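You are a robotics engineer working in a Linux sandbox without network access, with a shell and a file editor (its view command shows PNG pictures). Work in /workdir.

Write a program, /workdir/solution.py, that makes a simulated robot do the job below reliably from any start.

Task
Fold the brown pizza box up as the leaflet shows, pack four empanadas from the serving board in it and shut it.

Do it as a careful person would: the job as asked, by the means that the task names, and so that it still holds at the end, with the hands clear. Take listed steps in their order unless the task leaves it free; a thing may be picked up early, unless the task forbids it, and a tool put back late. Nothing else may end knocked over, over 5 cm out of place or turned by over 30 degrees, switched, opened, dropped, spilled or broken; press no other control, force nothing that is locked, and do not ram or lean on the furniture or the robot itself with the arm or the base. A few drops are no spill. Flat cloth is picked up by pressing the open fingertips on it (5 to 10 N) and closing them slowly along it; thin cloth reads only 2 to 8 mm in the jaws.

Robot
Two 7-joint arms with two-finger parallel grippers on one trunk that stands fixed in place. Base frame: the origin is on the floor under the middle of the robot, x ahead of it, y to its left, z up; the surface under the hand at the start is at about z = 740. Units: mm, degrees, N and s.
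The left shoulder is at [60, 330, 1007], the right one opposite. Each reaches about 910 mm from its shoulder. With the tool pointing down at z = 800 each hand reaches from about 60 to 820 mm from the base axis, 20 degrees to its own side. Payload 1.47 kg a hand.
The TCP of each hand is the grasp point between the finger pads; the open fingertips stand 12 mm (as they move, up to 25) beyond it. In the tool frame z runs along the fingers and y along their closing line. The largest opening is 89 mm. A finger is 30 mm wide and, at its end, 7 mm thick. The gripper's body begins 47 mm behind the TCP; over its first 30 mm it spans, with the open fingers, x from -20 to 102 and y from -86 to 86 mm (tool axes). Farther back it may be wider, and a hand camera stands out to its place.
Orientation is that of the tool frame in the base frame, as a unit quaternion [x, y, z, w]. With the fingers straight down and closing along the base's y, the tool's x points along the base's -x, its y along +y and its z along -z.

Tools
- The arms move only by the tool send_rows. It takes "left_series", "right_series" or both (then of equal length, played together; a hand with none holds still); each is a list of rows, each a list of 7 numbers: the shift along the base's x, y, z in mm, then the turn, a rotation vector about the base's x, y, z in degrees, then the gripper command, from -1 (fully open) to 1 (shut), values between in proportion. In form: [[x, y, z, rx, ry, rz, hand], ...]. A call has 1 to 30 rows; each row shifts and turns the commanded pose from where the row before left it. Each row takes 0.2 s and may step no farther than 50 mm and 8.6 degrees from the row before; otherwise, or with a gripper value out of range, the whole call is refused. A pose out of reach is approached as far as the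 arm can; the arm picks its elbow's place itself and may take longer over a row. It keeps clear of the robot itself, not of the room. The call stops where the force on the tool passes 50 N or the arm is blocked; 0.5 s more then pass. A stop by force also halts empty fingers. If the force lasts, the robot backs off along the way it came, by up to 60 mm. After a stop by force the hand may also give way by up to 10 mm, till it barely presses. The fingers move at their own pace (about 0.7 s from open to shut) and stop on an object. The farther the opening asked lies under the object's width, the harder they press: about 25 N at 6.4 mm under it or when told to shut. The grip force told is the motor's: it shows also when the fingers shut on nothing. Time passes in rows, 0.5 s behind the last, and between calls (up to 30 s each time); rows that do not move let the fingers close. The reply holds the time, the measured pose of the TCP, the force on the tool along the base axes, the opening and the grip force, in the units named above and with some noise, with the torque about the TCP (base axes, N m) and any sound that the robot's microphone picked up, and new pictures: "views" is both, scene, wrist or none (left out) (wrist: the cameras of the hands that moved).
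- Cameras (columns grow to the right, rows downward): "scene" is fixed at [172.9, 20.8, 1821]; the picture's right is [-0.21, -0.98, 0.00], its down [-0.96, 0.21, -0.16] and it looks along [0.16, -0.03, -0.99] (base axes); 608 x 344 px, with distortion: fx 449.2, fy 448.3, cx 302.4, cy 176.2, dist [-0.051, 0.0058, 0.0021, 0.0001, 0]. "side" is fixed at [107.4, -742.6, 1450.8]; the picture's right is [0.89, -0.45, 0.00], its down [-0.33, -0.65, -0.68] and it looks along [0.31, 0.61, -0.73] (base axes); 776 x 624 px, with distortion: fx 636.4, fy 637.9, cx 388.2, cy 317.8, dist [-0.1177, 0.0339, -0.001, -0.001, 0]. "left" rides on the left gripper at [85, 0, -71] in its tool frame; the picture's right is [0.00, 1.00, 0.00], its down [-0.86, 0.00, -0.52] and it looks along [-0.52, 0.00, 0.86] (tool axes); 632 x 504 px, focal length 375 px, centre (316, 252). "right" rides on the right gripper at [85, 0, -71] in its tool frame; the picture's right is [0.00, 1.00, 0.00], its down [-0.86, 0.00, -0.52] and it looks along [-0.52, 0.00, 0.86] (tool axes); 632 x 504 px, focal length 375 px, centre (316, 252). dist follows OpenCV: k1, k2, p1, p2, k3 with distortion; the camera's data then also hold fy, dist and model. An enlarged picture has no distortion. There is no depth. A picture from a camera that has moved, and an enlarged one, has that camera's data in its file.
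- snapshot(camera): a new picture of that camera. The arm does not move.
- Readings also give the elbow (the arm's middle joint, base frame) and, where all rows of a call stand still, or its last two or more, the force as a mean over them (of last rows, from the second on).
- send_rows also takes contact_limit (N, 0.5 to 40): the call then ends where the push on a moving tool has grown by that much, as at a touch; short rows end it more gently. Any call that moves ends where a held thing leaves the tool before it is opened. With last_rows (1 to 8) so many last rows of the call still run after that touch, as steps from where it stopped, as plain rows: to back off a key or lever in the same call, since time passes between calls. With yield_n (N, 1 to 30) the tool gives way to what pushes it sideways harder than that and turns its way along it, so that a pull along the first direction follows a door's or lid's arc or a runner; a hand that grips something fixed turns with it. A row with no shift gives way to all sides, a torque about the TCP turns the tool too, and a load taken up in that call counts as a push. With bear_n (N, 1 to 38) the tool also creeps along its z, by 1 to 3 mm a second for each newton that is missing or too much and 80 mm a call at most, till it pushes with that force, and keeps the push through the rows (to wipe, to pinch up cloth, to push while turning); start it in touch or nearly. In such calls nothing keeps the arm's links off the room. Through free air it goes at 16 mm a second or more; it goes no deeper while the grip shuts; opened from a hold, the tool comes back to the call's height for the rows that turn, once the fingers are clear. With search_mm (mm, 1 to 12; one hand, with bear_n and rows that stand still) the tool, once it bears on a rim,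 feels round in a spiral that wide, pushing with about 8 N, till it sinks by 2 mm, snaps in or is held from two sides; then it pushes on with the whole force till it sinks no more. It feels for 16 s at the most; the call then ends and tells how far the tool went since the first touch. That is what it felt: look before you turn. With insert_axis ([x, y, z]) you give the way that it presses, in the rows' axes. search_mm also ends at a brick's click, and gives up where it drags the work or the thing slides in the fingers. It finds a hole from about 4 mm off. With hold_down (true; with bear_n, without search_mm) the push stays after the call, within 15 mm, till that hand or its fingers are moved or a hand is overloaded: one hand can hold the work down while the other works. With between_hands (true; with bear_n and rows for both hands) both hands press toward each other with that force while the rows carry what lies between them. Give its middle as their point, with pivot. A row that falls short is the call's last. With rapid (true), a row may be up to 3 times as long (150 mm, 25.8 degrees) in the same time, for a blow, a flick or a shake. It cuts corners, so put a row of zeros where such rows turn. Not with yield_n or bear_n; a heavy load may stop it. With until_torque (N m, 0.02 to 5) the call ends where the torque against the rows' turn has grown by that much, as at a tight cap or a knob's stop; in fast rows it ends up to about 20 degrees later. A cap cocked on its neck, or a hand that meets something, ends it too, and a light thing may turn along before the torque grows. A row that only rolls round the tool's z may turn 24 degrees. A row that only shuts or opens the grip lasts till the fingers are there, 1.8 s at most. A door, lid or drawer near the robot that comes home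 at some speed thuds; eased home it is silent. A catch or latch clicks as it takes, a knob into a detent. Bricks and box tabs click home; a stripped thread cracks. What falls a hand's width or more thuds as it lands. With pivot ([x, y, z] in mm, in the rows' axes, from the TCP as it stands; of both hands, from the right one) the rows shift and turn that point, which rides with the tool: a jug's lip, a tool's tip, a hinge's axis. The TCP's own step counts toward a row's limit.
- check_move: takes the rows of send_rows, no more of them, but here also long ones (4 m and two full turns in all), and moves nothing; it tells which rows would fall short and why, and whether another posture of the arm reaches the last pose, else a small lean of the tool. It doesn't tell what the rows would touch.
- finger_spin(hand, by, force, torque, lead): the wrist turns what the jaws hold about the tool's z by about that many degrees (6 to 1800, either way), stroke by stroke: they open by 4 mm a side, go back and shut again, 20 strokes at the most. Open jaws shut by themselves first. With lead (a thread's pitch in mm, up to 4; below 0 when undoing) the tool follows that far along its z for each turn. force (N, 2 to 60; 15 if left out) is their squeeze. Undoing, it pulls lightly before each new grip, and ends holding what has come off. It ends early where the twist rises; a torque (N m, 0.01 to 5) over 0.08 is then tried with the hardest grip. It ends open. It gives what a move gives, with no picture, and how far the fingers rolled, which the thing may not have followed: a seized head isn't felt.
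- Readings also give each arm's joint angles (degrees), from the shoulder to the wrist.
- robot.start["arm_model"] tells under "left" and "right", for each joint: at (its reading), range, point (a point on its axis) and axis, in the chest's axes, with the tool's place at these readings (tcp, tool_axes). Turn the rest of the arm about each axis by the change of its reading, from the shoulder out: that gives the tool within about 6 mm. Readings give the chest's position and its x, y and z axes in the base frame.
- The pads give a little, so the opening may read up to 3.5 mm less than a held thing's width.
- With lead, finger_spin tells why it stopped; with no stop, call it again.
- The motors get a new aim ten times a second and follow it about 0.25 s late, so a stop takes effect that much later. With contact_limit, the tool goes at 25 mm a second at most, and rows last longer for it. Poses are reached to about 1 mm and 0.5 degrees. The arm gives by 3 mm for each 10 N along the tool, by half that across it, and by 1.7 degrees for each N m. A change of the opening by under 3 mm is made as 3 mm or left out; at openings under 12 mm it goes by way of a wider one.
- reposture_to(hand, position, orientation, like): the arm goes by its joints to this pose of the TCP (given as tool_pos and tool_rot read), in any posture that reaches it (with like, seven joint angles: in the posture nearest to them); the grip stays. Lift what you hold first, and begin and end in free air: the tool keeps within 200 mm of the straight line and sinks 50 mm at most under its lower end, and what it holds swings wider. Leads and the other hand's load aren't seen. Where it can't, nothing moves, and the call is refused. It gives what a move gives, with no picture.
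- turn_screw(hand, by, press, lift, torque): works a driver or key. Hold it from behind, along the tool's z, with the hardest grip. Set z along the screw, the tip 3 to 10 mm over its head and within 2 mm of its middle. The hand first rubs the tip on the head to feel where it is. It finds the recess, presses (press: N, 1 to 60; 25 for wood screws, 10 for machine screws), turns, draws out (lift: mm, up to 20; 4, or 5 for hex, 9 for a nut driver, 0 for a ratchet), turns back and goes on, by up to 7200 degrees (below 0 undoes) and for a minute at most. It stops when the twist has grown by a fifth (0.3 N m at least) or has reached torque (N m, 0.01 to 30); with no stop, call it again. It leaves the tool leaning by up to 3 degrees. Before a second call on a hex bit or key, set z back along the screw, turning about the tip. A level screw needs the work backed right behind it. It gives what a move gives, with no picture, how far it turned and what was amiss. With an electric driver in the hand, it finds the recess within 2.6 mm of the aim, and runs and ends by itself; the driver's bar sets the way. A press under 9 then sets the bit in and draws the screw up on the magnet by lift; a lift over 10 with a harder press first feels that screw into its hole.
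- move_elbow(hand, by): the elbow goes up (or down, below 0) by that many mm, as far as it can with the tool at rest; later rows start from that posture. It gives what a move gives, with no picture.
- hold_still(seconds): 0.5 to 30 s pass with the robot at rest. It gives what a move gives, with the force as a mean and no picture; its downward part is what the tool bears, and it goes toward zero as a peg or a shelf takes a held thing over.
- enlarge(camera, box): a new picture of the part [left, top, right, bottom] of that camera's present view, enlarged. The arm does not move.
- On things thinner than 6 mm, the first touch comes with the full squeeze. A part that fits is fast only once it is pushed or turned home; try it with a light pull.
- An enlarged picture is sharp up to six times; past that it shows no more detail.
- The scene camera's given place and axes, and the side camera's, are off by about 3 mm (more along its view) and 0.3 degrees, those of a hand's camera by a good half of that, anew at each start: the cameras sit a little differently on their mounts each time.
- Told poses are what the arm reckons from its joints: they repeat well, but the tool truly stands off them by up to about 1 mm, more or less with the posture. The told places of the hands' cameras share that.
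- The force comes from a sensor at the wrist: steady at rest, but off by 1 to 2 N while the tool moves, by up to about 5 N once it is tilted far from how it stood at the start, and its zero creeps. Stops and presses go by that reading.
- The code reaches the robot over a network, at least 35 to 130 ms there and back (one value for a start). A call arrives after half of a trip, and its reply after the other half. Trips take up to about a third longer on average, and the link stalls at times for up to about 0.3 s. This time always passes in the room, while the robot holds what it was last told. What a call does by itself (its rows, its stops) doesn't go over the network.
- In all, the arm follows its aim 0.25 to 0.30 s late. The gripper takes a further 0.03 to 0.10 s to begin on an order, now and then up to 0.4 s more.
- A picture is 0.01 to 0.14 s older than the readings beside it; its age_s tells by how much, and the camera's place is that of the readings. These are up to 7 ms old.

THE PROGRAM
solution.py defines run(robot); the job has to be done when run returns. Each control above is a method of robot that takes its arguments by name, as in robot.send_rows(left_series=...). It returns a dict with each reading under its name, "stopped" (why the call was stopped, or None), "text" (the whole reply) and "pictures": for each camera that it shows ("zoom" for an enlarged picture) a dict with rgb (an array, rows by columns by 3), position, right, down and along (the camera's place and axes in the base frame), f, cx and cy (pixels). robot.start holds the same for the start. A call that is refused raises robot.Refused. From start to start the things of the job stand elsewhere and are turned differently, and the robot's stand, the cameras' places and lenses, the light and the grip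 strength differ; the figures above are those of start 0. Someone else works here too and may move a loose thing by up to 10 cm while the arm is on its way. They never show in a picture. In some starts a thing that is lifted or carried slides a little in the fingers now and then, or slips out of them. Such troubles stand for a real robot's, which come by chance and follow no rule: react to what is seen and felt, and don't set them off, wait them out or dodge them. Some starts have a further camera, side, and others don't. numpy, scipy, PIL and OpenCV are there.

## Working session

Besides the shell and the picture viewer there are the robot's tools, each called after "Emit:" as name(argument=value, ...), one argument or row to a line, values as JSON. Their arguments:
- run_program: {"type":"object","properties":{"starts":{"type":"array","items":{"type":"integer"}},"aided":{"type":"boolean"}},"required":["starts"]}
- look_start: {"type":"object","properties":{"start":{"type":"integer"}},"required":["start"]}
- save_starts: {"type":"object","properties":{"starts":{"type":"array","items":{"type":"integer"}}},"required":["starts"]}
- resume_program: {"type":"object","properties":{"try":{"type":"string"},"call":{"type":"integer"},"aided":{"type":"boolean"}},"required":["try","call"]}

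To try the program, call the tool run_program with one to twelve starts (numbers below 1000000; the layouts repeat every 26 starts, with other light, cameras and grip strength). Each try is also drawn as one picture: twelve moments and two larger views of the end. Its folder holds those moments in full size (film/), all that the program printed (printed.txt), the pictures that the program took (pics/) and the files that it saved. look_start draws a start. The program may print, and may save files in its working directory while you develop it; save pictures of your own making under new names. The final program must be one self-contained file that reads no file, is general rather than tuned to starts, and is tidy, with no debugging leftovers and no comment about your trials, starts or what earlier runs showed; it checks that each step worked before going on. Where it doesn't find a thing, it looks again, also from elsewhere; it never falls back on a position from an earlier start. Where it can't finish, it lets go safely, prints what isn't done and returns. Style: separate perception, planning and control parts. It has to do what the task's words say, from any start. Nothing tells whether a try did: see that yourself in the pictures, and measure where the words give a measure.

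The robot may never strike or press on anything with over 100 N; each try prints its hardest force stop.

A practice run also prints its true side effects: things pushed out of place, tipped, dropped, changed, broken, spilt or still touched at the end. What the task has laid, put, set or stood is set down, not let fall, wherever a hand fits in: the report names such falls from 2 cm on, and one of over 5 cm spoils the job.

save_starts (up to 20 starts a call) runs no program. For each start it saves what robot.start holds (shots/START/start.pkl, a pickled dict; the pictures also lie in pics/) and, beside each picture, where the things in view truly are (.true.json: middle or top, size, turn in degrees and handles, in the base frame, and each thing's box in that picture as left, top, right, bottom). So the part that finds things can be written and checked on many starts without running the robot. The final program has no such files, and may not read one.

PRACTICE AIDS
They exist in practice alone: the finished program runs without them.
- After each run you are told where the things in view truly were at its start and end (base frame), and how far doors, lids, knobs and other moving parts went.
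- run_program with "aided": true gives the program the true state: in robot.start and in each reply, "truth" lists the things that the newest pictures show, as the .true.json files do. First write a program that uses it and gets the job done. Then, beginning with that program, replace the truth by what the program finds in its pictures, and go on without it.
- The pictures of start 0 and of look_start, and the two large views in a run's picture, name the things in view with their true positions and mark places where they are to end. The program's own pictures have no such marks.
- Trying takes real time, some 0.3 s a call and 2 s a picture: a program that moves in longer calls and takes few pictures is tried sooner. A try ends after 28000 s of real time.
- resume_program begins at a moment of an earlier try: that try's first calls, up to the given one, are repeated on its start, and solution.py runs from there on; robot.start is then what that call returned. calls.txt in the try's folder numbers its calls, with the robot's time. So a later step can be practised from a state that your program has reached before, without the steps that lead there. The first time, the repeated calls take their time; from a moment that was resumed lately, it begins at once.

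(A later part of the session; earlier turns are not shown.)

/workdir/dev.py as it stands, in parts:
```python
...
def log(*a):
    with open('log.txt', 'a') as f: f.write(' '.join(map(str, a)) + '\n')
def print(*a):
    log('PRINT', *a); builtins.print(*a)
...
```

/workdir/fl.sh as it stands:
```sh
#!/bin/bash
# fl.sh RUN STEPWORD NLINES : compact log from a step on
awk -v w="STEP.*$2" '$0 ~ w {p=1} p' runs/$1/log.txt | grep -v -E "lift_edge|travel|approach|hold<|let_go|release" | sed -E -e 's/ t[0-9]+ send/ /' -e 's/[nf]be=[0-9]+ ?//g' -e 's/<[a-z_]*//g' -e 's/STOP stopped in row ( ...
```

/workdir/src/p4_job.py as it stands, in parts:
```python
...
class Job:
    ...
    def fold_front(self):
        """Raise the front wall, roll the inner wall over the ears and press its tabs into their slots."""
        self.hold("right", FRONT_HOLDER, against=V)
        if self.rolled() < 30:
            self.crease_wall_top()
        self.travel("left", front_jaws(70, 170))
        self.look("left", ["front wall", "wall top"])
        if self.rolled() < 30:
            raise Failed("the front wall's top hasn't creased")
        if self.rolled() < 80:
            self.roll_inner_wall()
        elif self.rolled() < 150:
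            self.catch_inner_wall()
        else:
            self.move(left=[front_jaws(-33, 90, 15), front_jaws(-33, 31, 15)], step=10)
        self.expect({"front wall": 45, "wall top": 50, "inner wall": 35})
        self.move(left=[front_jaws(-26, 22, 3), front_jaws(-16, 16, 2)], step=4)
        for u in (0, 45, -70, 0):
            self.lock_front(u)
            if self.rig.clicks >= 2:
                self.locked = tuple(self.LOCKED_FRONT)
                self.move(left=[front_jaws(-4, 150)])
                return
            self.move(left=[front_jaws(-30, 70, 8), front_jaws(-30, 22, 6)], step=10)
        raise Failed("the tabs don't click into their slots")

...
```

```bash
cd /workdir && for s in 24 13 0 12 18 17; do echo == $s; awk '/STEP packing/{p=1} /STEP shutting/{p=0} p' runs/045_start$s/log.txt | grep -E -B3 -A2 "STOP|PRINT" | sed -E -e 's/ t[0-9]+ send/ /' | cut -c1-220 | head -24; done
```

```text
== 24
433 *1 grip<grip_gently<carry<pac |l [-182 -327 16] F[-0 0 -1] o50.0 
434 *1 grip<grip_gently<carry<pac |l [-182 -327 15] F[-0 0 -0] o45.1 g2.5 
435 *5 carry<pack<HOOK |l [-182 -327 72] F[-1 0 -2] o45.1 g2.2 
436 *16 carry<pack<HOOK |l [-109 -214 69] F[-1 0 -1] o44.0 fbe=85 STOP stopped in row 6 (left hand): the held thing left the tool; the commanded pose is now the measured one
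PRINT Trouble with packing four empanadas: a move was cut short: stopped in row 6 (left hand): the held thing left the tool; the commanded pose is now the measured one
437 *11 let_go<HOOK |l [-104 -215 211] F[-0 0 -1] o58.3 
438 *1 travel<survey<HOOK |l [-104 -215 221] F[-0 0 -0] o88.8 
== 13
378 *2 carry<pack<HOOK |l [-144 -321 59] F[0 1 -1] o61.9 
379 *9 carry<pack<HOOK |l [-144 -321 18] F[0 1 -0] o61.9 
380 *1 grip<grip_gently<carry<pac |l [-144 -321 16] F[0 0 -0] o50.7 
381 *1 grip<grip_gently<carry<pac |l [-144 -321 15] F[0 1 -0] o44.5 STOP stopped in row 1 (left hand): the held thing left the tool; the commanded pose is now the measured one
382 *1 grip<grip_gently<carry<pac |l [-144 -321 16] F[-0 1 -0] o50.4 
383 *1 grip<grip_gently<carry<pac |l [-144 -321 15] F[-0 1 0] o44.5 
--
441 *9 carry<pack<HOOK |l [-30 -520 18] F[-0 1 -0] o61.9 
442 *1 grip<grip_gently<carry<pac |l [-30 -520 16] F[-0 1 -0] o50.7 
443 *1 grip<grip_gently<carry<pac |l [-30 -520 16] F[0 0 1] o43.2 
444 *5 carry<pack<HOOK |l [-30 -519 19] F[-0 1 -1] o44.7 g1.3 STOP stopped in row 1 (left hand): the held thing left the tool; the commanded pose is now the measured one
PRINT Trouble with packing four empanadas: a move was cut short: stopped in row 1 (left hand): the held thing left the tool; the commanded pose is now the measured one
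445 *11 let_go<HOOK |l [-31 -519 161] F[-0 0 -0] o58.5 
446 *1 travel<survey<HOOK |l [-31 -519 170] F[-0 1 -1] o88.4 
== 0
352 *2 carry<pack<HOOK |l [-50 -307 61] F[1 0 0] o62.2 
353 *9 carry<pack<HOOK |l [-50 -307 19] F[0 0 -0] o62.2 
354 *1 grip<grip_gently<carry<pac |l [-50 -307 17] F[0 0 -0] o50.7 
355 *1 grip<grip_gently<carry<pac |l [-50 -307 15] F[0 0 -0] o45.1 g3.0 STOP stopped in row 1 (left hand): the held thing left the tool; the commanded pose is now the measured one
356 *1 grip<grip_gently<carry<pac |l [-50 -307 16] F[0 0 -0] o50.0 
357 *1 grip<grip_gently<carry<pac |l [-50 -307 15] F[0 -0 0] o44.4 STOP stopped in row 1 (left hand): the held thing left the tool; the commanded pose is now the measured one
358 *1 grip<grip_gently<carry<pac |l [-50 -307 16] F[0 0 0] o49.2 
359 *1 grip<grip_gently<carry<pac |l [-50 -307 16] F[0 0 1] o44.4 g2.7 
--
392 *2 carry<pack<HOOK |l [-186 -374 59] F[0 1 -0] o62.2 
393 *9 carry<pack<HOOK |l [-186 -374 18] F[0 1 -0] o62.2 
394 *1 grip<grip_gently<carry<pac |l [-186 -374 16] F[-0 1 -0] o50.7 
395 *1 grip<grip_gently<carry<pac |l [-186 -374 15] F[0 0 0] o44.8 STOP stopped in row 1 (left hand): the held thing left the tool; the commanded pose is now the measured one
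396 *1 grip<grip_gently<carry<pac |l [-186 -374 16] F[0 1 0] o49.6 
397 *1 grip<grip_gently<carry<pac |l [-186 -374 15] F[0 0 0] o44.4 g1.2 
--
418 *5 carry<pack<HOOK |l [-250 -415 72] F[1 0 -1] o45.1 g1.4 
419 *20 carry<pack<HOOK |l [55 40 73] F[1 -1 -1] o45.1 g1.5 nbe=83 fbe=84 bw=27 
  420 look box(364.2 -123.8 199.9) nbe=83 fbe=87 nw=89 fw=91 flap=71 bw=25 lid=17 TRUE(363.0 -124.0 200.0) || nbe=83 fbe=84 nw=89 bw=27 lid=14
422 *8 carry<pack<HOOK |l [55 40 7] F[1 0 -0] o45.1 g1.9 STOP stopped in row 8 (left hand): the held thing left the tool; the commanded pose is now the measured one
PRINT Trouble with packing four empanadas: a move was cut short: stopped in row 8 (left hand): the held thing left the tool; the commanded pose is now the measured one
423 *11 let_go<HOOK |l [56 34 150] F[0 -0 0] o59.2 
424 *1 travel<survey<HOOK |l [56 34 158] F[0 0 -0] o88.8 
== 12
341 *9 carry<pack<HOOK |l [-85 -273 18] F[0 0 0] o61.7 
342 *1 grip<grip_gently<carry<pac |l [-85 -273 16] F[0 0 -0] o50.8 
343 *1 grip<grip_gently<carry<pac |l [-85 -273 16] F[0 0 0] o43.1 
344 *5 carry<pack<HOOK |l [-85 -273 19] F[0 0 -1] o45.0 g1.8 STOP stopped in row 1 (left hand): the held thing left the tool; the commanded pose is now the measured one
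PRINT Trouble with packing four empanadas: a move was cut short: stopped in row 1 (left hand): the held thing left the tool; the commanded pose is now the measured one
345 *11 let_go<HOOK |l [-85 -273 161] F[0 0 -0] o58.9 fw=90 lid=16 
346 *1 travel<survey<HOOK |l [-85 -273 170] F[0 0 -0] o88.7 
--
354 *2 carry<pack<HOOK |l [-85 -273 60] F[0 0 -0] o62.0 fbe=84 
355 *9 carry<pack<HOOK |l [-86 -273 18] F[0 1 -0] o62.0 
356 *1 grip<grip_gently<carry<pac |l [-86 -273 16] F[0 1 -0] o49.9 
357 *1 grip<grip_gently<carry<pac |l [-86 -272 16] F[0 1 -0] o44.0 STOP stopped in row 1 (left hand): the held thing left the tool; the commanded pose is now the measured one
358 *1 grip<grip_gently<carry<pac |l [-86 -272 17] F[0 1 -0] o49.3 
359 *1 grip<grip_gently<carry<pac |l [-86 -272 16] F[0 1 -0] o44.3 
360 *1 grip<grip_gently<carry<pac |l [-86 -272 17] F[0 1 0] o49.6 
361 *1 grip<grip_gently<carry<pac |l [-86 -272 16] F[-0 1 -0] o43.1 STOP stopped in row 1 (left hand): the held thing left the tool; the commanded pose is now the measured one
362 *1 grip<grip_gently<carry<pac |l [-86 -272 17] F[0 1 -0] o48.4 
363 *1 grip<grip_gently<carry<pac |l [-86 -272 16] F[0 1 0] o43.1 g1.7 
--
397 *9 carry<pack<HOOK |l [36 -364 18] F[-0 0 -0] o62.0 
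398 *1 grip<grip_gently<carry<pac |l [36 -364 16] F[-0 0 -0] o50.8 
399 *1 grip<grip_gently<carry<pac |l [36 -364 16] F[-0 1 0] o43.1 
400 *5 carry<pack<HOOK |l [36 -364 21] F[-0 0 -0] o44.3 STOP stopped in row 2 (left hand): the held thing left the tool; the commanded pose is now the measured one
PRINT Trouble with packing four empanadas: a move was cut short: stopped in row 2 (left hand): the held thing left the tool; the commanded pose is now the measured one
== 18
== 17
STEP packing four empanadas call 318 wall 1065
319 *7 release<unhold<place<HOOK |l [13 -37 66] F[1 0 -0] o88.8 STOP stopped in row 6 (left hand): the held thing left the tool; the commanded pose is now the measured one
320 *2 release<unhold<place<HOOK |l [22 -50 136] F[0 1 0] o88.8 
321 t657 repo travel<survey<unhold<place |l [-43 -294 434] F[0 -0 0] o88.8 nw=93 fw=93 flap=49 lid=15 
```

```bash
cd /workdir && for s in 24 13 0 12 18 17; do echo == $s; grep -E "grip<|carry" runs/045_start$s/log.txt | grep -oE " o4[0-9.]+( g[0-9.]+)?|STOP|o5[0-9]" | tr -d '\n' | sed -E 's/o5[0-9]/\n/g' | grep -v '^$'; done
```

```text
== 24
 o45.6 g1.6 o45.6 g1.8 o45.6 g1.4 o45.6 g1.7
 o45.6 g2.4 o45.6 g1.5 o45.6 g2.4 o45.6 g1.5
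 o45.1 g2.4 o45.1 g2.5 o45.1 g2.2 o45.1 g1.9
 o45.1 g2.5 o45.1 g2.2 o44.0STOP
 o45.1 g2.9 o45.1 g2.3 o45.1 g2.1 o45.1 g1.9
== 13
 o44.5STOP
 o44.5 o49.1 o43.7 o48.4 o43.2 g1.2 o48.1 o42.9 g2.1 o42.9 g2.7 o42.9 g2.9 o42.9 g2.4
 o45.2 g1.6 o45.2 g1.4 o45.2 g1.6 o45.2 g1.7
 o45.2 g1.5 o45.2 g1.4 o45.2 g1.5 o45.2 g1.8
 o43.2 o44.7 g1.3STOP
 o44.7 o49.7 o44.5 g2.2 o44.5 g1.6 o44.5 g1.3 o44.5 g1.6
== 0
 o45.1 g3.0STOP
 o44.4STOP o49.2 o44.4 g2.7 o44.4 g2.0 o44.4 g2.1 o44.4 g2.2
 o45.1 g2.0 o45.1 g1.7 o45.1 g2.2 o45.1 g2.1
 o44.8STOP o49.6 o44.4 g1.2 o49.2 o43.7 g3.3 o43.7 g3.5 o43.7 g3.5 o43.7 g3.6
 o45.1 g1.4 o45.1 g1.4 o45.1 g1.5 o45.1 g1.9STOP
== 12
 o45.3 g1.7 o45.3 g1.7 o45.3 g1.9 o45.3 g1.5
 o43.1 o45.0 g1.8STOP o49.9 o44.0STOP o49.3 o44.3 o49.6 o43.1STOP o48.4 o43.1 g1.7 o43.1 g1.9 o43.1 g1.5 o42.8 g1.7
 o45.6 g1.7 o45.3 g1.7 o45.3 g1.7 o45.3 g1.9
 o43.1 o44.3STOP
 o45.0 o49.6 o44.3 g1.4 o44.3 g1.5 o44.3 g1.2 o44.3 g2.0
== 18
 o45.2 g1.6 o45.2 g1.4 o45.2 g1.4 o45.2 g1.6
 o45.6 g1.3 o45.6 o45.6 g1.2 o45.6 g1.5
 o45.2 g2.5 o45.2 g2.3 o45.2 g3.0 o45.2 g2.0
 o45.2 g1.2
 o45.2 g2.4 o45.2 g1.8 o45.2 g2.2 o45.2 g1.9
== 17
 o45.1 g1.9 o45.1 g1.8 o45.1 g1.9 o45.1 g2.4
 o49.6 o45.1 g3.0 o44.8 g3.0 o44.8 g3.1 o45.1 g3.0
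 o45.5 g1.4 o45.5 g1.2 o45.5 g1.3 o45.5 g1.2
 o45.5 g1.5 o45.5 g1.1 o45.5 g1.1 o45.5 g1.5
```

```bash
cd /workdir && ls runs/045_start12 runs/045_start12/pics | head -30; sed -n 340,345p runs/045_start12/calls.txt | cut -c1-600; ls runs/045_start12/*.txt; tail -30 runs/045_start12/printed.txt | cut -c1-300
```

```text
runs/045_start12:
calls.txt
film
film.png
fits.pkl
log.txt
pics
printed.txt
solution.py
states.pkl

runs/045_start12/pics:
000_left.json
000_left.png
000_right.json
000_right.png
000_scene.json
000_scene.png
000_side.json
000_side.png
005_left.json
005_left.png
006_right.json
006_right.png
010_left.json
010_left.png
016_right.json
016_right.png
029_left.json
029_left.png
340 692.3 s send_rows
341 694.8 s send_rows
342 695.9 s send_rows
343 697.0 s send_rows
344 697.7 s send_rows
345 701.3 s send_rows
runs/045_start12/calls.txt
runs/045_start12/log.txt
runs/045_start12/printed.txt
Trouble with folding and locking the front wall: the inner wall won't go down
Trouble with packing four empanadas: a move was cut short: stopped in row 1 (left hand): the held thing left the tool; the commanded pose is now the measured one
Trouble with packing four empanadas: a move was cut short: stopped in row 2 (left hand): the held thing left the tool; the commanded pose is now the measured one
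The box is packed and shut.
```

```bash
cd /workdir && cat > t10.py <<'E'
import re,sys
for s in (24,13,0,12,18,17):
    T={int(l.split()[0]):float(l.split()[1]) for l in open(f'runs/045_start{s}/calls.txt') if l.split() and l.split()[0].isdigit()}
    out=[]
    for l in open(f'runs/045_start{s}/log.txt'):
        if 'grip<' in l:
            n=int(l.split()[0]); m=re.search(r' o([\d.]+)( g[\d.]+)?',l)
            out.append('%s%s%s(%.1f)'%(m.group(1),m.group(2) or '','L' if 'STOP' in l else '',T[n]-T[n-1]))
    print(s,' '.join(out))
E
python3 t10.py; cat h_grip.py | head -30; for s in 7 2 10; do echo; echo == $s; grep '^G' runs/044_start$s/log.txt | cut -c1-150 | head -0;  grep '^G' runs/044_start$s/log.txt | sed -E 's/^G \(([^)]*)\) [0-9]+ /\1|/' | awk -F'|' '{if($1!=p){printf "\n%s: ",$1; p=$1}; printf "%s; ", $2}' | cut -c1-900; done
```

```text
24 50.8(1.0) 45.6 g1.6(1.0) 50.8(1.0) 45.6 g2.4(1.0) 50.0(1.0) 45.1 g2.4(1.1) 50.0(1.0) 45.1 g2.5(1.0) 50.5(1.0) 45.1 g2.9(1.0)
13 50.7(1.0) 44.5L(1.5) 50.4(1.1) 44.5(1.0) 49.1(1.0) 43.7(1.0) 48.4(1.1) 43.2 g1.2(1.0) 48.1(1.0) 42.9 g2.1(1.6) 50.4(1.0) 45.2 g1.6(1.0) 50.4(1.1) 45.2 g1.5(1.0) 50.7(1.0) 43.2(1.2) 50.4(1.0) 44.7(1.0) 49.7(1.1) 44.5 g2.2(1.0)
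0 50.7(1.0) 45.1 g3.0L(1.5) 50.0(0.9) 44.4L(1.6) 49.2(0.8) 44.4 g2.7(1.1) 50.0(1.1) 45.1 g2.0(1.0) 50.7(1.0) 44.8L(1.7) 49.6(1.0) 44.4 g1.2(1.3) 49.2(1.0) 43.7 g3.3(1.3) 50.3(1.1) 45.1 g1.4(1.0)
12 50.8(1.0) 45.3 g1.7(1.1) 50.8(1.1) 43.1(1.1) 49.9(1.1) 44.0L(1.6) 49.3(1.1) 44.3(1.0) 49.6(1.1) 43.1L(1.6) 48.4(0.9) 43.1 g1.7(1.2) 50.8(1.1) 45.6 g1.7(1.1) 50.8(1.1) 43.1(0.8) 50.5(1.1) 45.0(1.1) 49.6(0.8) 44.3 g1.4(1.1)
18 50.4(1.1) 45.2 g1.6(1.1) 50.8(1.2) 45.6 g1.3(1.1) 50.0(1.1) 45.2 g2.5(1.1) 50.4(1.1) 45.2 g1.2(1.1) 50.0(1.1) 45.2 g2.4(1.0)
17 50.3(1.1) 45.1 g1.9(1.0) 50.7(1.1) 54.0(1.6) 49.6(1.1) 45.1 g3.0(1.0) 50.7(1.1) 45.5 g1.4(1.0) 50.7(1.0) 45.5 g1.5(1.1)

def HOOK(job):
    rig = job.rig; job.survey()
    loose = sorted(job.sort_empanadas()[1], key=lambda e: e.foot[0])
    plans = [(48.6, 45.4), (48.2, 45.0), (47.8, 44.6), (50.5, 44.6)]
    for e, plan in zip(loose, plans):
        e, az = job.measure_empanada(e)
        at = lambda h, o: tips_at(e.foot + h * W, tool_down(az), 46).opened(o)
        rig.move(left=[at(45, 62)]); rig.move(left=[at(4, 62)], step=5, contact_limit=2.5)
        send = rig.robot.r.send_rows
        for rep in range(16):
            out = []
            for o in plan:
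                g = 1 - 2 * o / OPEN; t0 = rig.reply['clock']
                r = rig.reply = send(left_series=[[0, 0, 0, 0, 0, 0, g]] * (1 if rep % 2 else 4))
            out.append('%.1f/%.1f%s' % (r['left_opening'], r['left_gripper_force'], 'L' if r['stopped'] else ''))
            if rep % 4 == 3 and not r['stopped']:
                z0 = r['left_ft_force'][2]
                r = rig.reply = send(left_series=[[0, 0, 4, 0, 0, 0, g]] * 2 + [[0, 20, 0, 0, 0, 0, g], [0, -20, 0, 0, 0, 0, g]] * 2)
                out.append('(up %.1f/%.1f w%.1f%s)' % (r['left_opening'], r['left_gripper_force'], z0 - r['left_ft_force'][2], 'L' if r['stopped'] else ''))
                rig.sync('left'); rig.told['left'] = rig.told['left'].opened(o)
                try: rig.move(left=[at(4, o).slow(3)])
                except Failed: pass
            log('G', plan, rep, *out)
            rig.reply = send(left_series=[[0, 0, 0, 0, 0, 0, 1 - 2 * 56 / OPEN]])
        rig.sync('left'); rig.told['left'] = rig.told['left'].opened(56)
        rig.move(left=[at(130, 62)])

== 7

48.6, 45.4: 46.0/0.7; 46.0/0.7; 46.0/0.7; 45.6/1.5 (up 45.6/1.3 w1.1); 46.0/1.1; 46.0/0.4; 45.6/0.9; 46.0/1.2 (up 46.0/0.7 w1.1); 45.6/1.7; 46.0/0.5; 46.0/0.7; 45.6/1.1 (up 45.6/1.2 w1.0); 46.0/0.6; 46.0/0.1; 45.6/1.1; 46.0/0.8 (up 46.0/0.6 w0.9); 
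48.2, 45.0: 44.8/0.0L; 45.2/0.9; 45.2/0.3; 45.2/0.4 (up 45.2/0.8 w-1.1); 45.2/0.4L; 45.2/0.6; 45.6/0.7; 45.2/1.2 (up 44.8/0.8 w-0.8); 45.6/0.1; 45.6/0.8; 45.2/0.5; 45.2/0.6 (up 45.2/0.3 w-0.4); 45.6/0.2; 45.6/0.1; 45.2/1.2; 45.2/1.0 (up 44.8/0.4 w-0.3); 
47.8, 44.6: 44.5/0.1L; 44.8/0.4; 45.2/0.4; 45.2/0.4 (up 45.2/0.7 w-0.9); 47.1/0.0L; 44.8/1.1; 45.2/0.5; 45.2/0.7 (up 44.8/0.0 w0.6); 44.8/0.9; 45.2/0.9; 45.2/0.5; 44.8/1.7 (up 44.5/0.8 w-1.8); 45.2/0.3; 44.8/1.7; 45.2/1.0; 45.6/0.4 (up 45.2/0.6 w0.3); 
50.5, 44.6: 44.8/0.0L; 44.8/0.2; 44.8/0.3; 44.8/0.1 (up 44.8/0.0 w0.0); 44.8/1.3; 45.2/1.1; 45.2/0.5; 44.8/1.7 (up 44.5/1.3 w-0.3); 44.5/0.2L; 44.8/0.5; 44.8/0.9; 45.2/0.1 (up 44.8/0.9 w-0.2); 44.8/1.0; 45.2/0.8; 45.2/0.1; 45.2/0.4 (up 45.2/0.0 w0.3); 

== 2

48.6, 45.4: 45.6/1.1; 46.0/0.2; 46.0/0.0; 45.6/1.3 (up 45.6/1.6 w1.0); 46.0/0.7; 46.0/0.6; 45.6/2.2; 46.0/1.0 (up 46.0/0.4 w0.9); 46.0/1.0; 46.0/0.2; 45.6/1.3; 46.0/0.7 (up 46.0/0.2 w0.8); 46.0/0.7; 45.6/1.0; 46.0/1.0; 46.0/0.8 (up 45.6/0.5 w0.0); 
48.2, 45.0: 45.6/0.0L; 45.6/0.1; 45.6/0.0; 45.6/0.1 (up 45.6/0.2 w0.1); 45.1/1.8; 45.6/0.8; 45.1/1.5; 45.6/0.9 (up 45.1/0.0 w0.1); 45.6/0.0; 45.1/1.5; 45.1/1.5; 45.6/0.9 (up 45.1/0.3 w-0.5); 45.6/0.4; 45.6/0.0; 45.6/0.0; 45.6/0.1 (up 45.6/0.0 w-0.1); 
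47.8, 44.6: 45.6/2.0; 45.1/2.2; 46.4/0.0L; 44.3/0.6 (up 44.3/0.8 w0.8); 44.7/0.2; 44.7/0.3; 44.7/0.7; 44.7/0.4 (up 44.7/0.0 w0.0); 45.1/0.6; 44.7/1.2; 44.7/0.5; 45.1/0.4 (up 44.7/0.2 w0.4); 45.1/0.5; 44.7/1.0; 44.7/0.8; 45.1/0.7 (up 44.7/0.1 w-0.1); 
50.5, 44.6: 45.6/0.9; 45.1/1.7; 44.3/0.0L; 44.3/0.1 (up 44.3/0.3 w0.1); 44.7/0.1; 44.7/0.1; 44.7/0.1; 44.7/0.1 (up 44.7/0.3 w-0.7); 45.1/0.8; 44.7/1.6; 45.1/0.8; 45.1/0.4 (up 44.7/0.0 w0.2); 44.7/1.1; 45.1/1.3; 45.1/0.7; 44.7/1.5 (up 44.7/0.8 w0.8); 

== 10

48.6, 45.4: 46.1/0.9; 45.6/2.1; 46.1/0.9; 46.1/0.4 (up 46.1/0.2 w0.6); 45.6/1.4; 46.1/0.4; 46.1/0.7; 45.6/1.7 (up 45.6/1.1 w1.0); 46.1/0.3; 46.1/1.1; 45.6/1.5; 46.1/0.9 (up 46.1/1.5 w0.9); 46.1/0.9; 45.6/1.4; 46.1/1.1; 46.1/0.8 (up 46.1/0.3 w1.1); 
48.2, 45.0: 45.6/0.1L; 45.1/1.9; 45.6/0.9; 45.1/1.7 (up 45.1/1.7 w1.2); 45.6/0.6; 45.1/2.2; 45.6/0.6; 45.1/1.5 (up 45.1/1.6 w0.8); 45.6/1.2; 45.1/1.7; 45.6/1.0; 45.1/1.4 (up 45.1/2.1 w1.1); 44.8/0.4L; 45.1/0.9; 45.1/0.1; 45.1/0.6 (up 45.1/0.1 w-0.4); 
47.8, 44.6: 45.1/2.0; 45.1/2.1; 44.8/0.1L; 44.8/0.2 (up 44.8/0.1 w0.3); 44.8/0.0; 44.8/0.1; 44.8/0.1; 44.8/0.1 (up 44.8/0.1 w0.0); 44.8/0.3; 44.8/0.0; 44.8/0.0; 44.8/0.1 (up 44.8/0.1 w-0.2); 44.8/0.0; 44.8/0.0; 44.8/0.1; 44.8/0.1 (up 44.8/0.0 w0.1); 
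50.5, 44.6: 45.1/1.6L; 44.8/0.3L; 45.1/0.4; 45.1/0.2 (up 44.8/0.1 w0.2); 44.8/1.3; 45.1/0.5; 45.1/0.9; 44.8/1.3 (up 44.8/1.2 w1.4); 44.8/1.0; 45.1/0.3; 45.1/0.1; 44.8/1.1 (up 44.8/1.2 w1.0); 44.8/0.6; 45.1/0.5; 45.1/0.0; 44.8/1.3 (up 44.8/1.3 w0.9); 
```

```bash
cd /workdir && ls -d runs/043*; sed -n '/^def HOOK/,/DEV WRAPPER/p' runs/043_start7/solution.py | head -40; for d in runs/043*; do echo; echo == $d;  grep '^G' $d/log.txt | cut -c1-170 | head -14; done
```

```text
runs/043_start10
runs/043_start7
def HOOK(job):
    rig = job.rig; job.survey()
    loose = sorted(job.sort_empanadas()[1], key=lambda e: e.foot[0])
    plans = [(46, 49.5, 43.2), (49.6, 46.4, 43.2), (47.2, 44.0), (52.4, 43.2)]
    for e, plan in zip(loose, plans):
        e, az = job.measure_empanada(e)
        at = lambda h, o: tips_at(e.foot + h * W, tool_down(az), 46).opened(o)
        rig.move(left=[at(45, 62)]); rig.move(left=[at(4, 62)], step=5, contact_limit=2.5)
        for rep in range(12):
            out = []
            for o in plan:
                g = 1 - 2 * o / OPEN; t0 = rig.reply['clock']
                r = rig.reply = rig.robot.r.send_rows(left_series=[[0, 0, 0, 0, 0, 0, g]] * 4)
                out.append('%.1f/%.1f/%.1fs%s' % (r['left_opening'], r['left_gripper_force'], r['clock'] - t0, ' LEFT' if r['stopped'] else ''))
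                if r['stopped']: log('TEXT', r['stopped'])
            log('G', plan, rep, *out)
            rig.reply = rig.robot.r.send_rows(left_series=[[0, 0, 0, 0, 0, 0, 1 - 2 * 62 / OPEN]] * 2)
            if rep % 3 == 2:
                d = at(4, 62).rotation[:, 1] * (2.5 if rep % 2 else -2.5)
                rig.sync('left'); rig.move(left=[at(4, 62).moved(d)])
        rig.move(left=[at(130, 62)])

== runs/043_start10
G (46, 49.5, 43.2) 0 46.1/0.8/1.7s 49.9/0.0/1.5s 44.8/4.0/1.7s
G (46, 49.5, 43.2) 1 46.4/0.1/1.7s 49.3/0.1/1.5s 44.8/3.3/1.6s
G (46, 49.5, 43.2) 2 46.1/0.6/1.7s 49.9/0.1/1.5s 44.8/4.0/1.6s
G (46, 49.5, 43.2) 3 46.4/0.1/1.7s 49.3/0.1/1.5s 44.8/3.5/1.6s
G (46, 49.5, 43.2) 4 46.1/0.5/1.7s 49.9/0.1/1.5s 44.8/3.3/1.7s
G (46, 49.5, 43.2) 5 46.4/0.0/1.6s 49.3/0.0/1.5s 44.8/3.3/1.7s
G (46, 49.5, 43.2) 6 46.1/0.8/1.6s 49.9/0.0/1.5s 44.8/4.1/1.7s
G (46, 49.5, 43.2) 7 46.4/0.1/1.9s 49.3/0.0/1.5s 44.8/3.7/1.6s
G (46, 49.5, 43.2) 8 46.1/0.7/1.7s 49.9/0.1/1.5s 44.8/4.1/1.7s
G (46, 49.5, 43.2) 9 46.4/0.6/1.7s 49.3/0.1/1.5s 44.8/3.4/1.7s
G (46, 49.5, 43.2) 10 46.1/1.1/1.6s 49.9/0.0/1.5s 44.8/4.0/1.7s
G (46, 49.5, 43.2) 11 46.4/0.1/1.7s 49.3/0.1/1.5s 44.8/3.9/1.7s
G (49.6, 46.4, 43.2) 0 49.6/0.1/1.7s 46.4/0.3/1.4s 44.8/4.3/1.5s
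G (49.6, 46.4, 43.2) 1 49.3/0.0/1.7s 46.4/0.0/1.5s 44.8/4.3/1.4s

== runs/043_start7
G (46, 49.5, 43.2) 0 46.4/0.3/1.6s 49.0/0.1/1.4s 44.5/4.1/1.8s
G (46, 49.5, 43.2) 1 46.4/0.9/1.6s 49.0/0.1/1.4s 44.8/3.5/1.6s
G (46, 49.5, 43.2) 2 46.0/0.7/1.6s 49.8/0.0/1.4s 44.8/4.1/1.5s
G (46, 49.5, 43.2) 3 46.4/0.0/1.6s 49.0/0.1/1.4s 44.5/4.6/1.8s
G (46, 49.5, 43.2) 4 46.4/0.3/1.7s 49.0/0.1/1.4s 44.8/3.6/1.6s
G (46, 49.5, 43.2) 5 46.0/0.6/1.6s 49.8/0.1/1.4s 44.8/3.9/1.5s
G (46, 49.5, 43.2) 6 46.4/0.0/1.6s 49.0/0.1/1.4s 43.7/1.4/2.3s LEFT
G (46, 49.5, 43.2) 7 45.6/0.0/1.6s 49.8/0.0/1.3s 43.7/1.2/1.5s LEFT
G (46, 49.5, 43.2) 8 46.4/0.0/1.6s 49.0/0.1/1.4s 44.1/1.0/1.6s
G (46, 49.5, 43.2) 9 46.0/0.4/1.6s 50.2/0.1/1.4s 43.7/2.3/1.6s
G (46, 49.5, 43.2) 10 46.4/0.1/1.6s 49.8/0.1/1.3s 44.1/0.7/1.6s
G (46, 49.5, 43.2) 11 45.6/0.1/1.6s 49.8/0.1/1.4s 43.7/2.1/1.6s
G (49.6, 46.4, 43.2) 0 49.8/0.1/1.6s 46.7/0.0/1.4s 44.8/2.5/1.9s LEFT
G (49.6, 46.4, 43.2) 1 49.8/0.0/1.6s 46.7/0.1/1.4s 44.5/4.2/1.4s
```

```bash
cd /workdir && for d in runs/043*; do echo; echo == $d;  grep '^G' $d/log.txt | sed -E 's/^G \(([^)]*)\) [0-9]+ /\1|/; s/ LEFT/L/g' | awk -F'|' '{if($1!=p){printf "\n%s: ",$1; p=$1}; n=split($2,a," "); printf "%s ", a[n]}'; done; for r in 042_start7 042_start24 042_start2 042_start10 038_start4; do echo; echo $r; grep -E "carry<" runs/$r/log.txt | grep -oE " o4[0-9.]+( g[0-9.]+)?|STOP|o5[0-9]|o6[0-9]" | tr -d '\n' | sed -E 's/o[56][0-9]/|/g'; done
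```

```text
== runs/043_start10

46, 49.5, 43.2: 44.8/4.0/1.7s 44.8/3.3/1.6s 44.8/4.0/1.6s 44.8/3.5/1.6s 44.8/3.3/1.7s 44.8/3.3/1.7s 44.8/4.1/1.7s 44.8/3.7/1.6s 44.8/4.1/1.7s 44.8/3.4/1.7s 44.8/4.0/1.7s 44.8/3.9/1.7s 
49.6, 46.4, 43.2: 44.8/4.3/1.5s 44.8/4.3/1.4s 44.8/5.1/1.4s 44.5/4.9/1.5s 44.5/5.2/1.7s 44.5/5.6/1.6s 44.5/5.2/1.4s 44.5/5.0/1.7s 44.5/5.1/1.7s 44.5/4.9/1.7s 44.5/4.7/1.7s 44.5/5.1/1.7s 
47.2, 44.0: 44.8/3.0/1.5s 44.8/2.6/1.5s 45.1/2.9/1.5s 45.1/2.5/1.5s 45.1/2.7/1.5s 45.1/2.4/1.5s 45.1/3.4/1.5s 45.1/2.8/1.5s 45.1/3.0/1.5s 45.1/2.7/1.6s 45.1/2.2/1.5s 45.1/3.0/1.5s 
52.4, 43.2: 44.5/4.9/1.7s 44.8/4.0/1.7s 44.8/3.0/1.7s 44.8/3.7/1.7s 44.8/3.1/1.7s 44.5/5.0/1.7s 44.8/4.0/1.7s 44.8/3.5/2.0s 44.5/5.2/1.7s 44.8/4.2/1.7s 44.8/3.1/1.7s 44.5/4.8/1.7s 
== runs/043_start7

46, 49.5, 43.2: 44.5/4.1/1.8s 44.8/3.5/1.6s 44.8/4.1/1.5s 44.5/4.6/1.8s 44.8/3.6/1.6s 44.8/3.9/1.5s 43.7/1.4/2.3sL 43.7/1.2/1.5sL 44.1/1.0/1.6s 43.7/2.3/1.6s 44.1/0.7/1.6s 43.7/2.1/1.6s 
49.6, 46.4, 43.2: 44.8/2.5/1.9sL 44.5/4.2/1.4s 44.5/3.8/1.4s 43.3/0.3/1.9sL 43.7/0.9/1.4s 43.7/0.2/1.4s 43.7/1.6/1.4s 43.7/1.1/1.4s 43.7/0.6/1.4s 43.7/1.5/1.4s 43.7/1.2/1.4s 43.7/0.7/1.4s 
47.2, 44.0: 44.5/4.1/1.4s 44.5/1.8/1.6sL 46.4/0.1/1.5sL 44.1/1.0/1.4s 44.5/0.8/1.4s 44.5/1.0/1.4s 44.8/0.1/1.4s 44.1/1.4/1.4s 44.5/0.7/1.4s 44.8/0.8/1.4s 44.1/1.5/1.4s 44.5/0.5/1.4s 
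52.4, 43.2: 44.8/0.1/2.0sL 42.9/0.1/1.5s 43.3/0.0/1.6s 43.3/0.4/1.6s 43.3/0.0/1.6s 43.3/0.1/1.5s 43.3/0.4/1.6s 43.3/0.0/1.5s 43.3/0.1/1.6s 43.7/0.6/1.5s 43.7/0.0/1.6s 43.7/0.0/1.6s 
042_start7
|| o46.4 o49.0 o44.8 g3.8 o44.8 g3.9 o44.8 g3.3 o44.8 g2.7||| o46.0| o44.8 g3.3 o44.5 g3.5 o44.5 g4.5 o44.8 g3.8||| o46.0 o49.0 o44.8 g3.9 o44.8 g3.5 o44.8 g3.6 o44.8 g3.4||| o46.0| o44.5STOP o44.5 o47.1 o43.3 g5.1 o43.3 g4.4 o43.3 g4.0 o43.3 g3.9|
042_start24
|| o45.9 o49.1 o44.8 g3.8 o44.8 g3.9 o44.8 g3.5 o44.8 g4.0||| o46.4 o49.1 o44.8 g3.4 o44.8 g3.3 o44.8 g3.1 o44.8 g3.8||| o45.9| o44.8 g4.2 o44.8 g3.5 o44.8 g3.3 o44.8 g3.7||| o46.4 o49.1 o44.8 g2.9 o44.8 g3.7 o44.8 g3.5 o44.8 g3.8|
042_start2
|| o46.4 o49.1 o44.7 g3.7 o44.7 g3.0 o44.7 g3.7 o44.7 g3.0||| o46.0 o49.1 o44.1STOP o44.1 g1.2 o46.8 o43.3 g3.0 o43.3 g3.1 o43.3 g2.9 o43.3 g3.0||| o46.4 o49.1 o44.7 g2.9 o44.7 g3.7 o44.7 g3.4 o44.7 g3.0||| o46.4 o49.1 o44.7 g3.1 o44.7 g2.8 o44.7 g3.0 o44.7 g3.5|
042_start10
|| o46.1 o48.8 o43.5STOP o44.0 o46.7 o41.9 g1.1STOP o41.9 g2.4 o44.8 o41.3 g4.4 o41.3 g4.6 o41.3 g4.2 o41.3 g4.4||| o46.4 o49.3 o44.8 g3.5 o44.8 g3.2 o44.8 g3.5 o44.8 g3.7||| o46.4 o49.6 o44.8 g3.5 o44.8 g3.3 o44.8 g2.9 o44.8 g3.1||| o46.1 o49.3 o44.8 g3.9 o44.8 g3.6 o44.8 g3.4 o44.8 g3.7|
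038_start4
|| o46.0| o44.4 g3.8 o44.4 g3.7 o44.4 g3.5 o44.4 g4.0||| o46.0| o44.4 g3.5 o44.4 g3.4 o44.4 g3.5 o44.4 g4.1||| o46.0 o49.2 o44.8 g3.8 o44.8 g3.1 o44.8 g3.5 o44.8 g3.7||| o46.0 o49.2 o44.4 g3.0STOP o44.4 g2.5 o47.2 o43.6 g2.1STOP o43.6 g2.0 o46.4 o43.2 g3.2 o43.2 g3.5 o43.2 g3.7 o43.2 g3.1|
```

```bash
cd /workdir && W=190 ./fl.sh 045_start0 locking 60
```

```text
STEP folding and locking the front wall call 178 wall 523
  181 look box(360.9 -124.6 199.5) ns=84 fs=83 nfe=86 ffe=88 T(360.0 -125.0 199.0) || ns=83 fs=83 nfe=86 
  189 look box(361.2 -125.1 199.6) ns=84 fs=84 nfe=86 ffe=88 T(360.0 -125.0 199.0) || ns=83 fs=83 nfe=86 
195 *6 crease_wall_top |l [0 -112 82] F[0 -2 1] nfe=87 ffe=86 front=73 top=12 inner=7 
196 *17 crease_wall_top |l [-0 -201 132] F[0 0 0] fs=83 nfe=86 front=34 top=5 
  199 look box(362.7 -122.2 199.7) ns=81 fs=84 nfe=86 ffe=88 front=38 T(361.0 -125.0 199.0) || ns=83 fs=83 nfe=86 front=34 top=5
201 *13 crease_wall_top |l [15 -67 88] F[0 -2 1] o50.7 nfe=87 ffe=87 front=77 top=9 inner=5 
202 *9 crease_wall_top |l [14 -93 39] F[1 -1 -0] o19.2 nfe=86 ffe=86 front=69 top=8 inner=3 
203 *24 crease_wall_top |l [15 -124 10] F[1 0 7] o17.0 g2.4 ffe=85 front=8 top=88 inner=10 
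204 *12 crease_wall_top |l [15 -136 122] F[0 0 -0] o45.1 fs=83 front=22 top=43 
  207 look box(362.4 -124.3 199.6) ns=83 fs=84 nfe=86 ffe=88 front=22 top=43 T(361.0 -125.0 199.0) || ns=83 fs=83 nfe=86 front=22 top=43
209 *4 roll_inner_wall |l [15 -170 45] F[0 0 0] 
210 *26 roll_inner_wall |l [15 -63 56] F[2 -10 13] ns=85 nfe=99 ffe=99 front=91 top=66 inner=13 
211 *12 roll_inner_wall |l [15 -78 54] F[0 -0 4] o55.5 ns=86 nfe=90 ffe=90 front=87 top=69 inner=5 
212 *7 roll_inner_wall |l [15 -71 39] F[0 0 4] o58.1 ns=88 nfe=89 ffe=89 front=85 top=83 inner=8 
213 *4 roll_inner_wall |l [15 -67 35] F[0 -5 9] o42.2 g5.9 nfe=96 ffe=96 front=91 top=82 inner=7 
214 *5 fold_frontHOOK |l [15 -74 23] F[-0 -6 14] o33.7 g14.4 nfe=93 ffe=93 top=78 inner=4 
215 *15 lock_frontHOOK |l [15 -74 10] F[-0 -6 9] o35.9 g9.3 ns=90 nfe=91 ffe=91 front=90 top=92 inner=7 
216 *3 lock_frontHOOK |l [15 -74 10] F[-1 -1 6] o35.1 g8.0 nfe=90 ffe=90 front=89 top=93 
217 *3 lock_frontHOOK |l [15 -77 10] F[-0 4 4] o34.8 g6.5 nfe=89 ffe=89 front=86 top=96 
218 *3 lock_frontHOOK |l [15 -78 10] F[-1 8 4] o34.0 g9.7 front=85 top=95 inner=8 
219 *3 lock_frontHOOK |l [15 -81 13] F[-0 8 7] o33.7 g9.7 front=82 inner=9 
PRINT Trouble with folding and locking the front wall: the inner wall won't go down
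  227 survey box(362.4 -125.0 199.7) ns=88 fs=88 nfe=86 ffe=89 front=50 top=21 inner=41 T(361.0 -125.0 200.0) || 
  230 look box(362.7 -123.0 199.8) ns=87 fs=88 nfe=86 ffe=89 front=52 top=20 inner=39 T(361.0 -125.0 200.0) || ns=87 fs=87 ffe=85 front=52 top=55
  238 look box(362.3 -124.2 199.8) ns=87 fs=88 nfe=86 ffe=89 front=52 top=28 inner=35 T(361.0 -124.0 200.0) || ns=87 fs=87 ffe=85 front=52 top=55
240 *4 roll_inner_wall |l [15 -120 66] F[0 0 0] nfe=86 
241 *26 roll_inner_wall |l [15 -61 54] F[-0 -1 4] ns=88 nfe=97 ffe=97 front=91 top=81 inner=5 
242 *12 roll_inner_wall |l [15 -80 53] F[1 -0 3] o54.4 fs=89 nfe=91 ffe=91 front=90 top=82 
243 *7 roll_inner_wall |l [15 -72 40] F[2 1 4] o57.0 ns=90 ffe=92 top=96 inner=7 
244 *4 roll_inner_wall |l [15 -66 37] F[1 -1 10] o39.6 g5.3 nfe=90 ffe=91 top=98 inner=14 
245 *5 fold_frontHOOK |l [14 -73 23] F[1 -4 12] o20.7 g9.4 ffe=90 inner=58 
246 *15 lock_frontHOOK |l [14 -73 7] F[-1 -2 2] o21.8 front=89 top=86 inner=78 
247 *3 lock_frontHOOK |l [14 -75 7] F[-1 3 -0] o18.5 top=78 inner=91 
248 *3 lock_frontHOOK |l [14 -80 6] F[-1 4 -0] o9.2 front=90 top=71 inner=109 
249 *13 lock_frontHOOK |l [15 -78 60] F[0 0 0] top=80 inner=99 
250 *9 lock_frontHOOK |l [15 -76 52] F[3 -6 15] front=91 top=84 inner=95 heard: click, click 
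251 *3 lock_frontHOOK |l [15 -78 70] F[0 0 -0] front=89 
252 *2 fold_frontHOOK |l [14 -78 149] F[0 -0 0] 
  255 survey box(362.8 -123.6 199.8) T(362.0 -123.0 200.0) || 
STEP raising the back wall call 255 wall 850
  260 survey box(362.9 -123.0 199.8) T(362.0 -123.0 200.0) || 
  262 look box(362.1 -122.6 199.9) T(362.0 -123.0 200.0) || 
  269 look box(363.3 -121.3 199.8) T(362.0 -123.0 200.0) || 
273 *12 raise_back_wallHOOK |r [0 345 171] F[0 -0 0] 
  275 look box(362.9 -121.7 199.9) lid=7 T(362.0 -123.0 200.0) || 
277 *17 raise_back_wallHOOK |r [1 337 29] F[0 -1 0] o29.6 
278 *4 raise_back_wallHOOK |r [0 298 24] F[0 -1 0] o29.6 lid=7 
279 *10 raise_back_wallHOOK |r [-0 285 69] F[1 -3 0] o3.0 flap=7 bw=4 lid=19 
280 *23 raise_back_wallHOOK |r [0 50 218] F[-1 3 -8] o3.3 flap=-14 bw=85 lid=17 
281 *10 raise_back_wallHOOK |r [0 156 202] F[1 -2 -5] o3.3 bw=59 lid=14 
282 *13 raise_back_wallHOOK |r [0 216 279] F[0 -1 0] o40.0 bw=31 
  285 survey box(363.0 -122.3 199.8) bw=29 lid=16 T(362.0 -124.0 200.0) || bw=31
STEP folding the lid's far wing call 286 wall 948
289 *8 fold_wingHOOK |r [-147 265 167] F[0 -0 0] o40.3 
  290 look box(362.2 -122.0 199.6) bw=30 lid=15 T(362.0 -124.0 200.0) || bw=31
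292 *5 fold_wingHOOK |r [-148 209 111] F[0 -0 0] o40.3 
293 *4 fold_wingHOOK |r [-147 209 111] F[0 -0 0] o3.0 
294 *18 fold_wingHOOK |r [-98 194 127] F[-2 -0 0] o3.3 fw=131 flap=-12 lid=14 
295 *8 fold_wingHOOK |r [-127 190 132] F[1 0 1] o3.0 fw=70 bw=32 
```

```bash
cd /workdir && for s in 24 13 18 12 17; do echo == $s; W=170 ./fl.sh 045_start$s locking 200 | awk '/STEP.*back wall/{exit} /roll_inner|catch_inner|lock_front|fold_front|PRINT/' | sed -e 's/roll_inner_wall/roll/; s/catch_inner_wall/catch/; s/lock_front/lock/' | head -14; done
```

```text
== 24
205 *4 roll |l [14 -165 46] F[-0 0 0] 
206 *26 roll |l [13 -63 57] F[2 -9 10] ns=84 nfe=100 ffe=104 front=91 top=64 inner=12 
207 *12 roll |l [14 -78 54] F[-2 0 3] o55.6 ns=85 nfe=96 ffe=95 front=90 inner=5 
208 *7 roll |l [14 -71 40] F[-1 1 4] o57.2 g1.6 ns=87 nfe=93 ffe=93 front=87 top=79 inner=8 
209 *4 roll |l [14 -66 37] F[-0 -3 8] o41.6 g4.7 ns=88 nfe=97 ffe=96 front=91 top=80 inner=7 
210 *5 fold_frontHOOK |l [12 -73 27] F[1 -8 18] o32.4 nfe=99 ffe=99 top=74 inner=3 
PRINT Trouble with folding and locking the front wall: TEST
253 *4 roll |l [14 -120 68] F[-0 -1 4] nfe=89 front=30 top=72 inner=6 
254 *26 roll |l [13 -59 54] F[-1 0 5] ns=88 nfe=92 ffe=89 front=78 top=89 inner=8 
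255 *12 roll |l [13 -79 53] F[-0 0 3] o54.8 fs=88 nfe=93 ffe=90 front=88 top=82 inner=7 
256 *7 roll |l [13 -71 39] F[-1 1 4] o56.4 g1.4 ns=90 ffe=92 front=90 top=96 inner=10 
257 *4 roll |l [13 -64 37] F[0 0 9] o40.0 g2.9 ffe=91 top=98 inner=14 
258 *5 fold_frontHOOK |l [13 -73 23] F[1 -4 13] o20.5 g7.1 nfe=92 front=91 inner=57 
259 *15 lockHOOK |l [14 -74 6] F[0 -5 5] o19.2 ns=88 nfe=90 ffe=90 front=89 top=79 inner=88 
== 13
229 *4 roll |l [15 -166 47] F[-0 1 0] 
230 *26 roll |l [14 -60 54] F[-1 -4 7] ns=87 nfe=98 ffe=98 front=91 top=76 inner=10 
231 *12 roll |l [15 -78 54] F[-0 0 4] o54.9 ns=88 nfe=89 ffe=89 front=87 top=73 inner=6 
232 *7 roll |l [15 -70 39] F[-1 1 4] o57.7 g1.2 front=84 top=84 inner=8 
233 *4 roll |l [15 -66 36] F[1 -6 11] o42.4 g6.4 nfe=95 ffe=95 front=91 top=82 inner=7 
234 *5 fold_frontHOOK |l [14 -74 25] F[0 -8 16] o33.3 top=76 inner=3 
PRINT Trouble with folding and locking the front wall: TEST
255 *4 roll |l [15 -125 67] F[-0 1 0] nfe=85 
256 *26 roll |l [14 -61 53] F[0 -3 5] ns=88 nfe=94 ffe=91 front=91 top=80 inner=7 
257 *12 roll |l [15 -78 53] F[-0 1 4] o55.1 ns=89 nfe=90 ffe=90 front=90 top=77 inner=6 
258 *7 roll |l [15 -71 40] F[-0 2 5] o56.7 g2.1 front=89 top=91 inner=8 
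259 *4 roll |l [14 -67 37] F[2 -7 13] o41.1 g8.1 ns=90 front=88 top=98 inner=13 
260 *5 fold_frontHOOK |l [14 -74 23] F[0 -6 13] o20.8 g7.8 nfe=91 ffe=91 front=90 inner=58 
261 *15 lockHOOK |l [14 -75 7] F[0 -5 4] o17.9 ns=89 nfe=90 ffe=90 front=89 top=76 inner=93 
== 18
174 *4 roll |l [14 -166 47] F[0 0 -0] 
175 *26 roll |l [14 -62 54] F[1 -4 6] ns=87 nfe=99 ffe=96 front=91 top=76 inner=8 
176 *12 roll |l [14 -79 54] F[0 -0 3] o55.6 ns=88 nfe=89 ffe=89 front=86 top=68 inner=6 
177 *7 roll |l [14 -72 40] F[0 1 4] o57.2 front=84 top=83 inner=8 
178 *4 roll |l [14 -67 35] F[2 -3 8] o42.0 g4.9 nfe=95 ffe=94 front=91 top=82 inner=6 
179 *5 fold_frontHOOK |l [12 -74 25] F[2 -6 16] o32.8 nfe=94 top=77 inner=3 
180 *15 lockHOOK |l [12 -74 12] F[-1 -6 10] o35.2 g10.0 ns=89 nfe=92 ffe=92 front=89 top=88 inner=8 
181 *3 lockHOOK |l [12 -75 12] F[-1 -1 9] o33.2 g14.9 nfe=90 ffe=90 front=88 top=90 inner=7 
182 *3 lockHOOK |l [12 -77 12] F[-2 3 6] o33.6 nfe=89 ffe=89 front=86 top=93 
183 *3 lockHOOK |l [12 -79 12] F[-3 6 6] o33.6 ns=90 front=84 inner=8 
184 *3 lockHOOK |l [12 -81 12] F[-3 10 4] o33.6 front=82 top=94 inner=10 
PRINT Trouble with folding and locking the front wall: the inner wall won't go down
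205 *4 roll |l [15 -117 65] F[0 1 0] nfe=87 
206 *26 roll |l [14 -60 53] F[0 -2 4] ns=88 nfe=94 ffe=90 front=90 top=82 inner=4 
== 12
167 *4 roll |l [16 -168 44] F[0 0 -0] 
168 *26 roll |l [13 -62 56] F[1 -8 10] ns=85 nfe=99 ffe=100 front=91 top=68 inner=11 
169 *12 roll |l [14 -79 54] F[0 -0 3] o56.1 ns=86 nfe=91 ffe=91 front=88 top=66 inner=6 
170 *7 roll |l [14 -71 40] F[-0 1 4] o57.4 g1.2 ns=88 nfe=90 ffe=89 front=85 top=81 inner=8 
171 *4 roll |l [14 -67 36] F[1 -5 8] o41.2 g4.6 nfe=96 ffe=95 front=91 top=80 inner=6 
172 *5 fold_frontHOOK |l [12 -73 26] F[2 -7 17] o32.9 top=74 inner=3 
173 *15 lockHOOK |l [12 -73 13] F[1 -7 14] o36.0 g11.5 nfe=94 ffe=94 front=89 top=85 inner=8 
174 *3 lockHOOK |l [12 -75 13] F[-2 -2 10] o33.2 ns=89 nfe=92 ffe=92 front=88 top=89 
175 *3 lockHOOK |l [12 -77 12] F[-3 2 7] o33.5 nfe=89 ffe=89 front=86 top=91 
176 *3 lockHOOK |l [12 -80 12] F[-3 3 7] o33.2 ns=90 front=81 top=95 
177 *3 lockHOOK |l [12 -81 12] F[-3 9 5] o33.2 inner=9 
PRINT Trouble with folding and locking the front wall: the inner wall won't go down
198 *4 roll |l [16 -117 64] F[0 0 -0] ffe=86 
199 *26 roll |l [15 -61 53] F[1 -1 4] ns=88 nfe=96 ffe=92 front=90 top=81 inner=4 
== 17
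PRINT Trouble with folding and locking the front wall: the box isn't as expected
173 *4 roll |l [16 -168 44] F[0 0 0] nfe=86 
174 *26 roll |l [16 -60 54] F[-0 -1 5] ns=87 nfe=102 ffe=97 front=90 top=78 inner=6 
175 *12 roll |l [16 -79 54] F[1 -0 3] o54.8 ns=88 nfe=89 ffe=89 front=85 top=76 inner=5 
176 *7 roll |l [16 -72 39] F[1 1 4] o58.5 g1.7 front=80 top=88 inner=7 
177 *4 roll |l [15 -67 35] F[1 -1 7] o42.2 g3.7 nfe=95 ffe=94 front=90 top=84 inner=5 
178 *5 fold_frontHOOK |l [13 -74 24] F[-1 -4 13] o33.3 g11.4 nfe=91 ffe=90 top=80 inner=3 
179 *15 lockHOOK |l [14 -73 11] F[0 -2 9] o37.7 g7.3 ns=89 nfe=90 front=89 top=89 inner=6 
180 *3 lockHOOK |l [14 -74 11] F[-2 1 7] o37.4 g7.1 nfe=89 ffe=89 front=87 top=91 
181 *3 lockHOOK |l [14 -76 11] F[-2 5 6] o37.4 g6.6 front=86 top=92 
182 *3 lockHOOK |l [14 -81 11] F[-2 4 5] o36.6 g6.2 ns=90 front=80 top=96 inner=7 
183 *3 lockHOOK |l [14 -83 12] F[-1 6 8] o36.6 g6.2 front=77 inner=8 
PRINT Trouble with folding and locking the front wall: the inner wall won't go down
203 *4 roll |l [15 -116 67] F[0 0 0] nfe=86 
```

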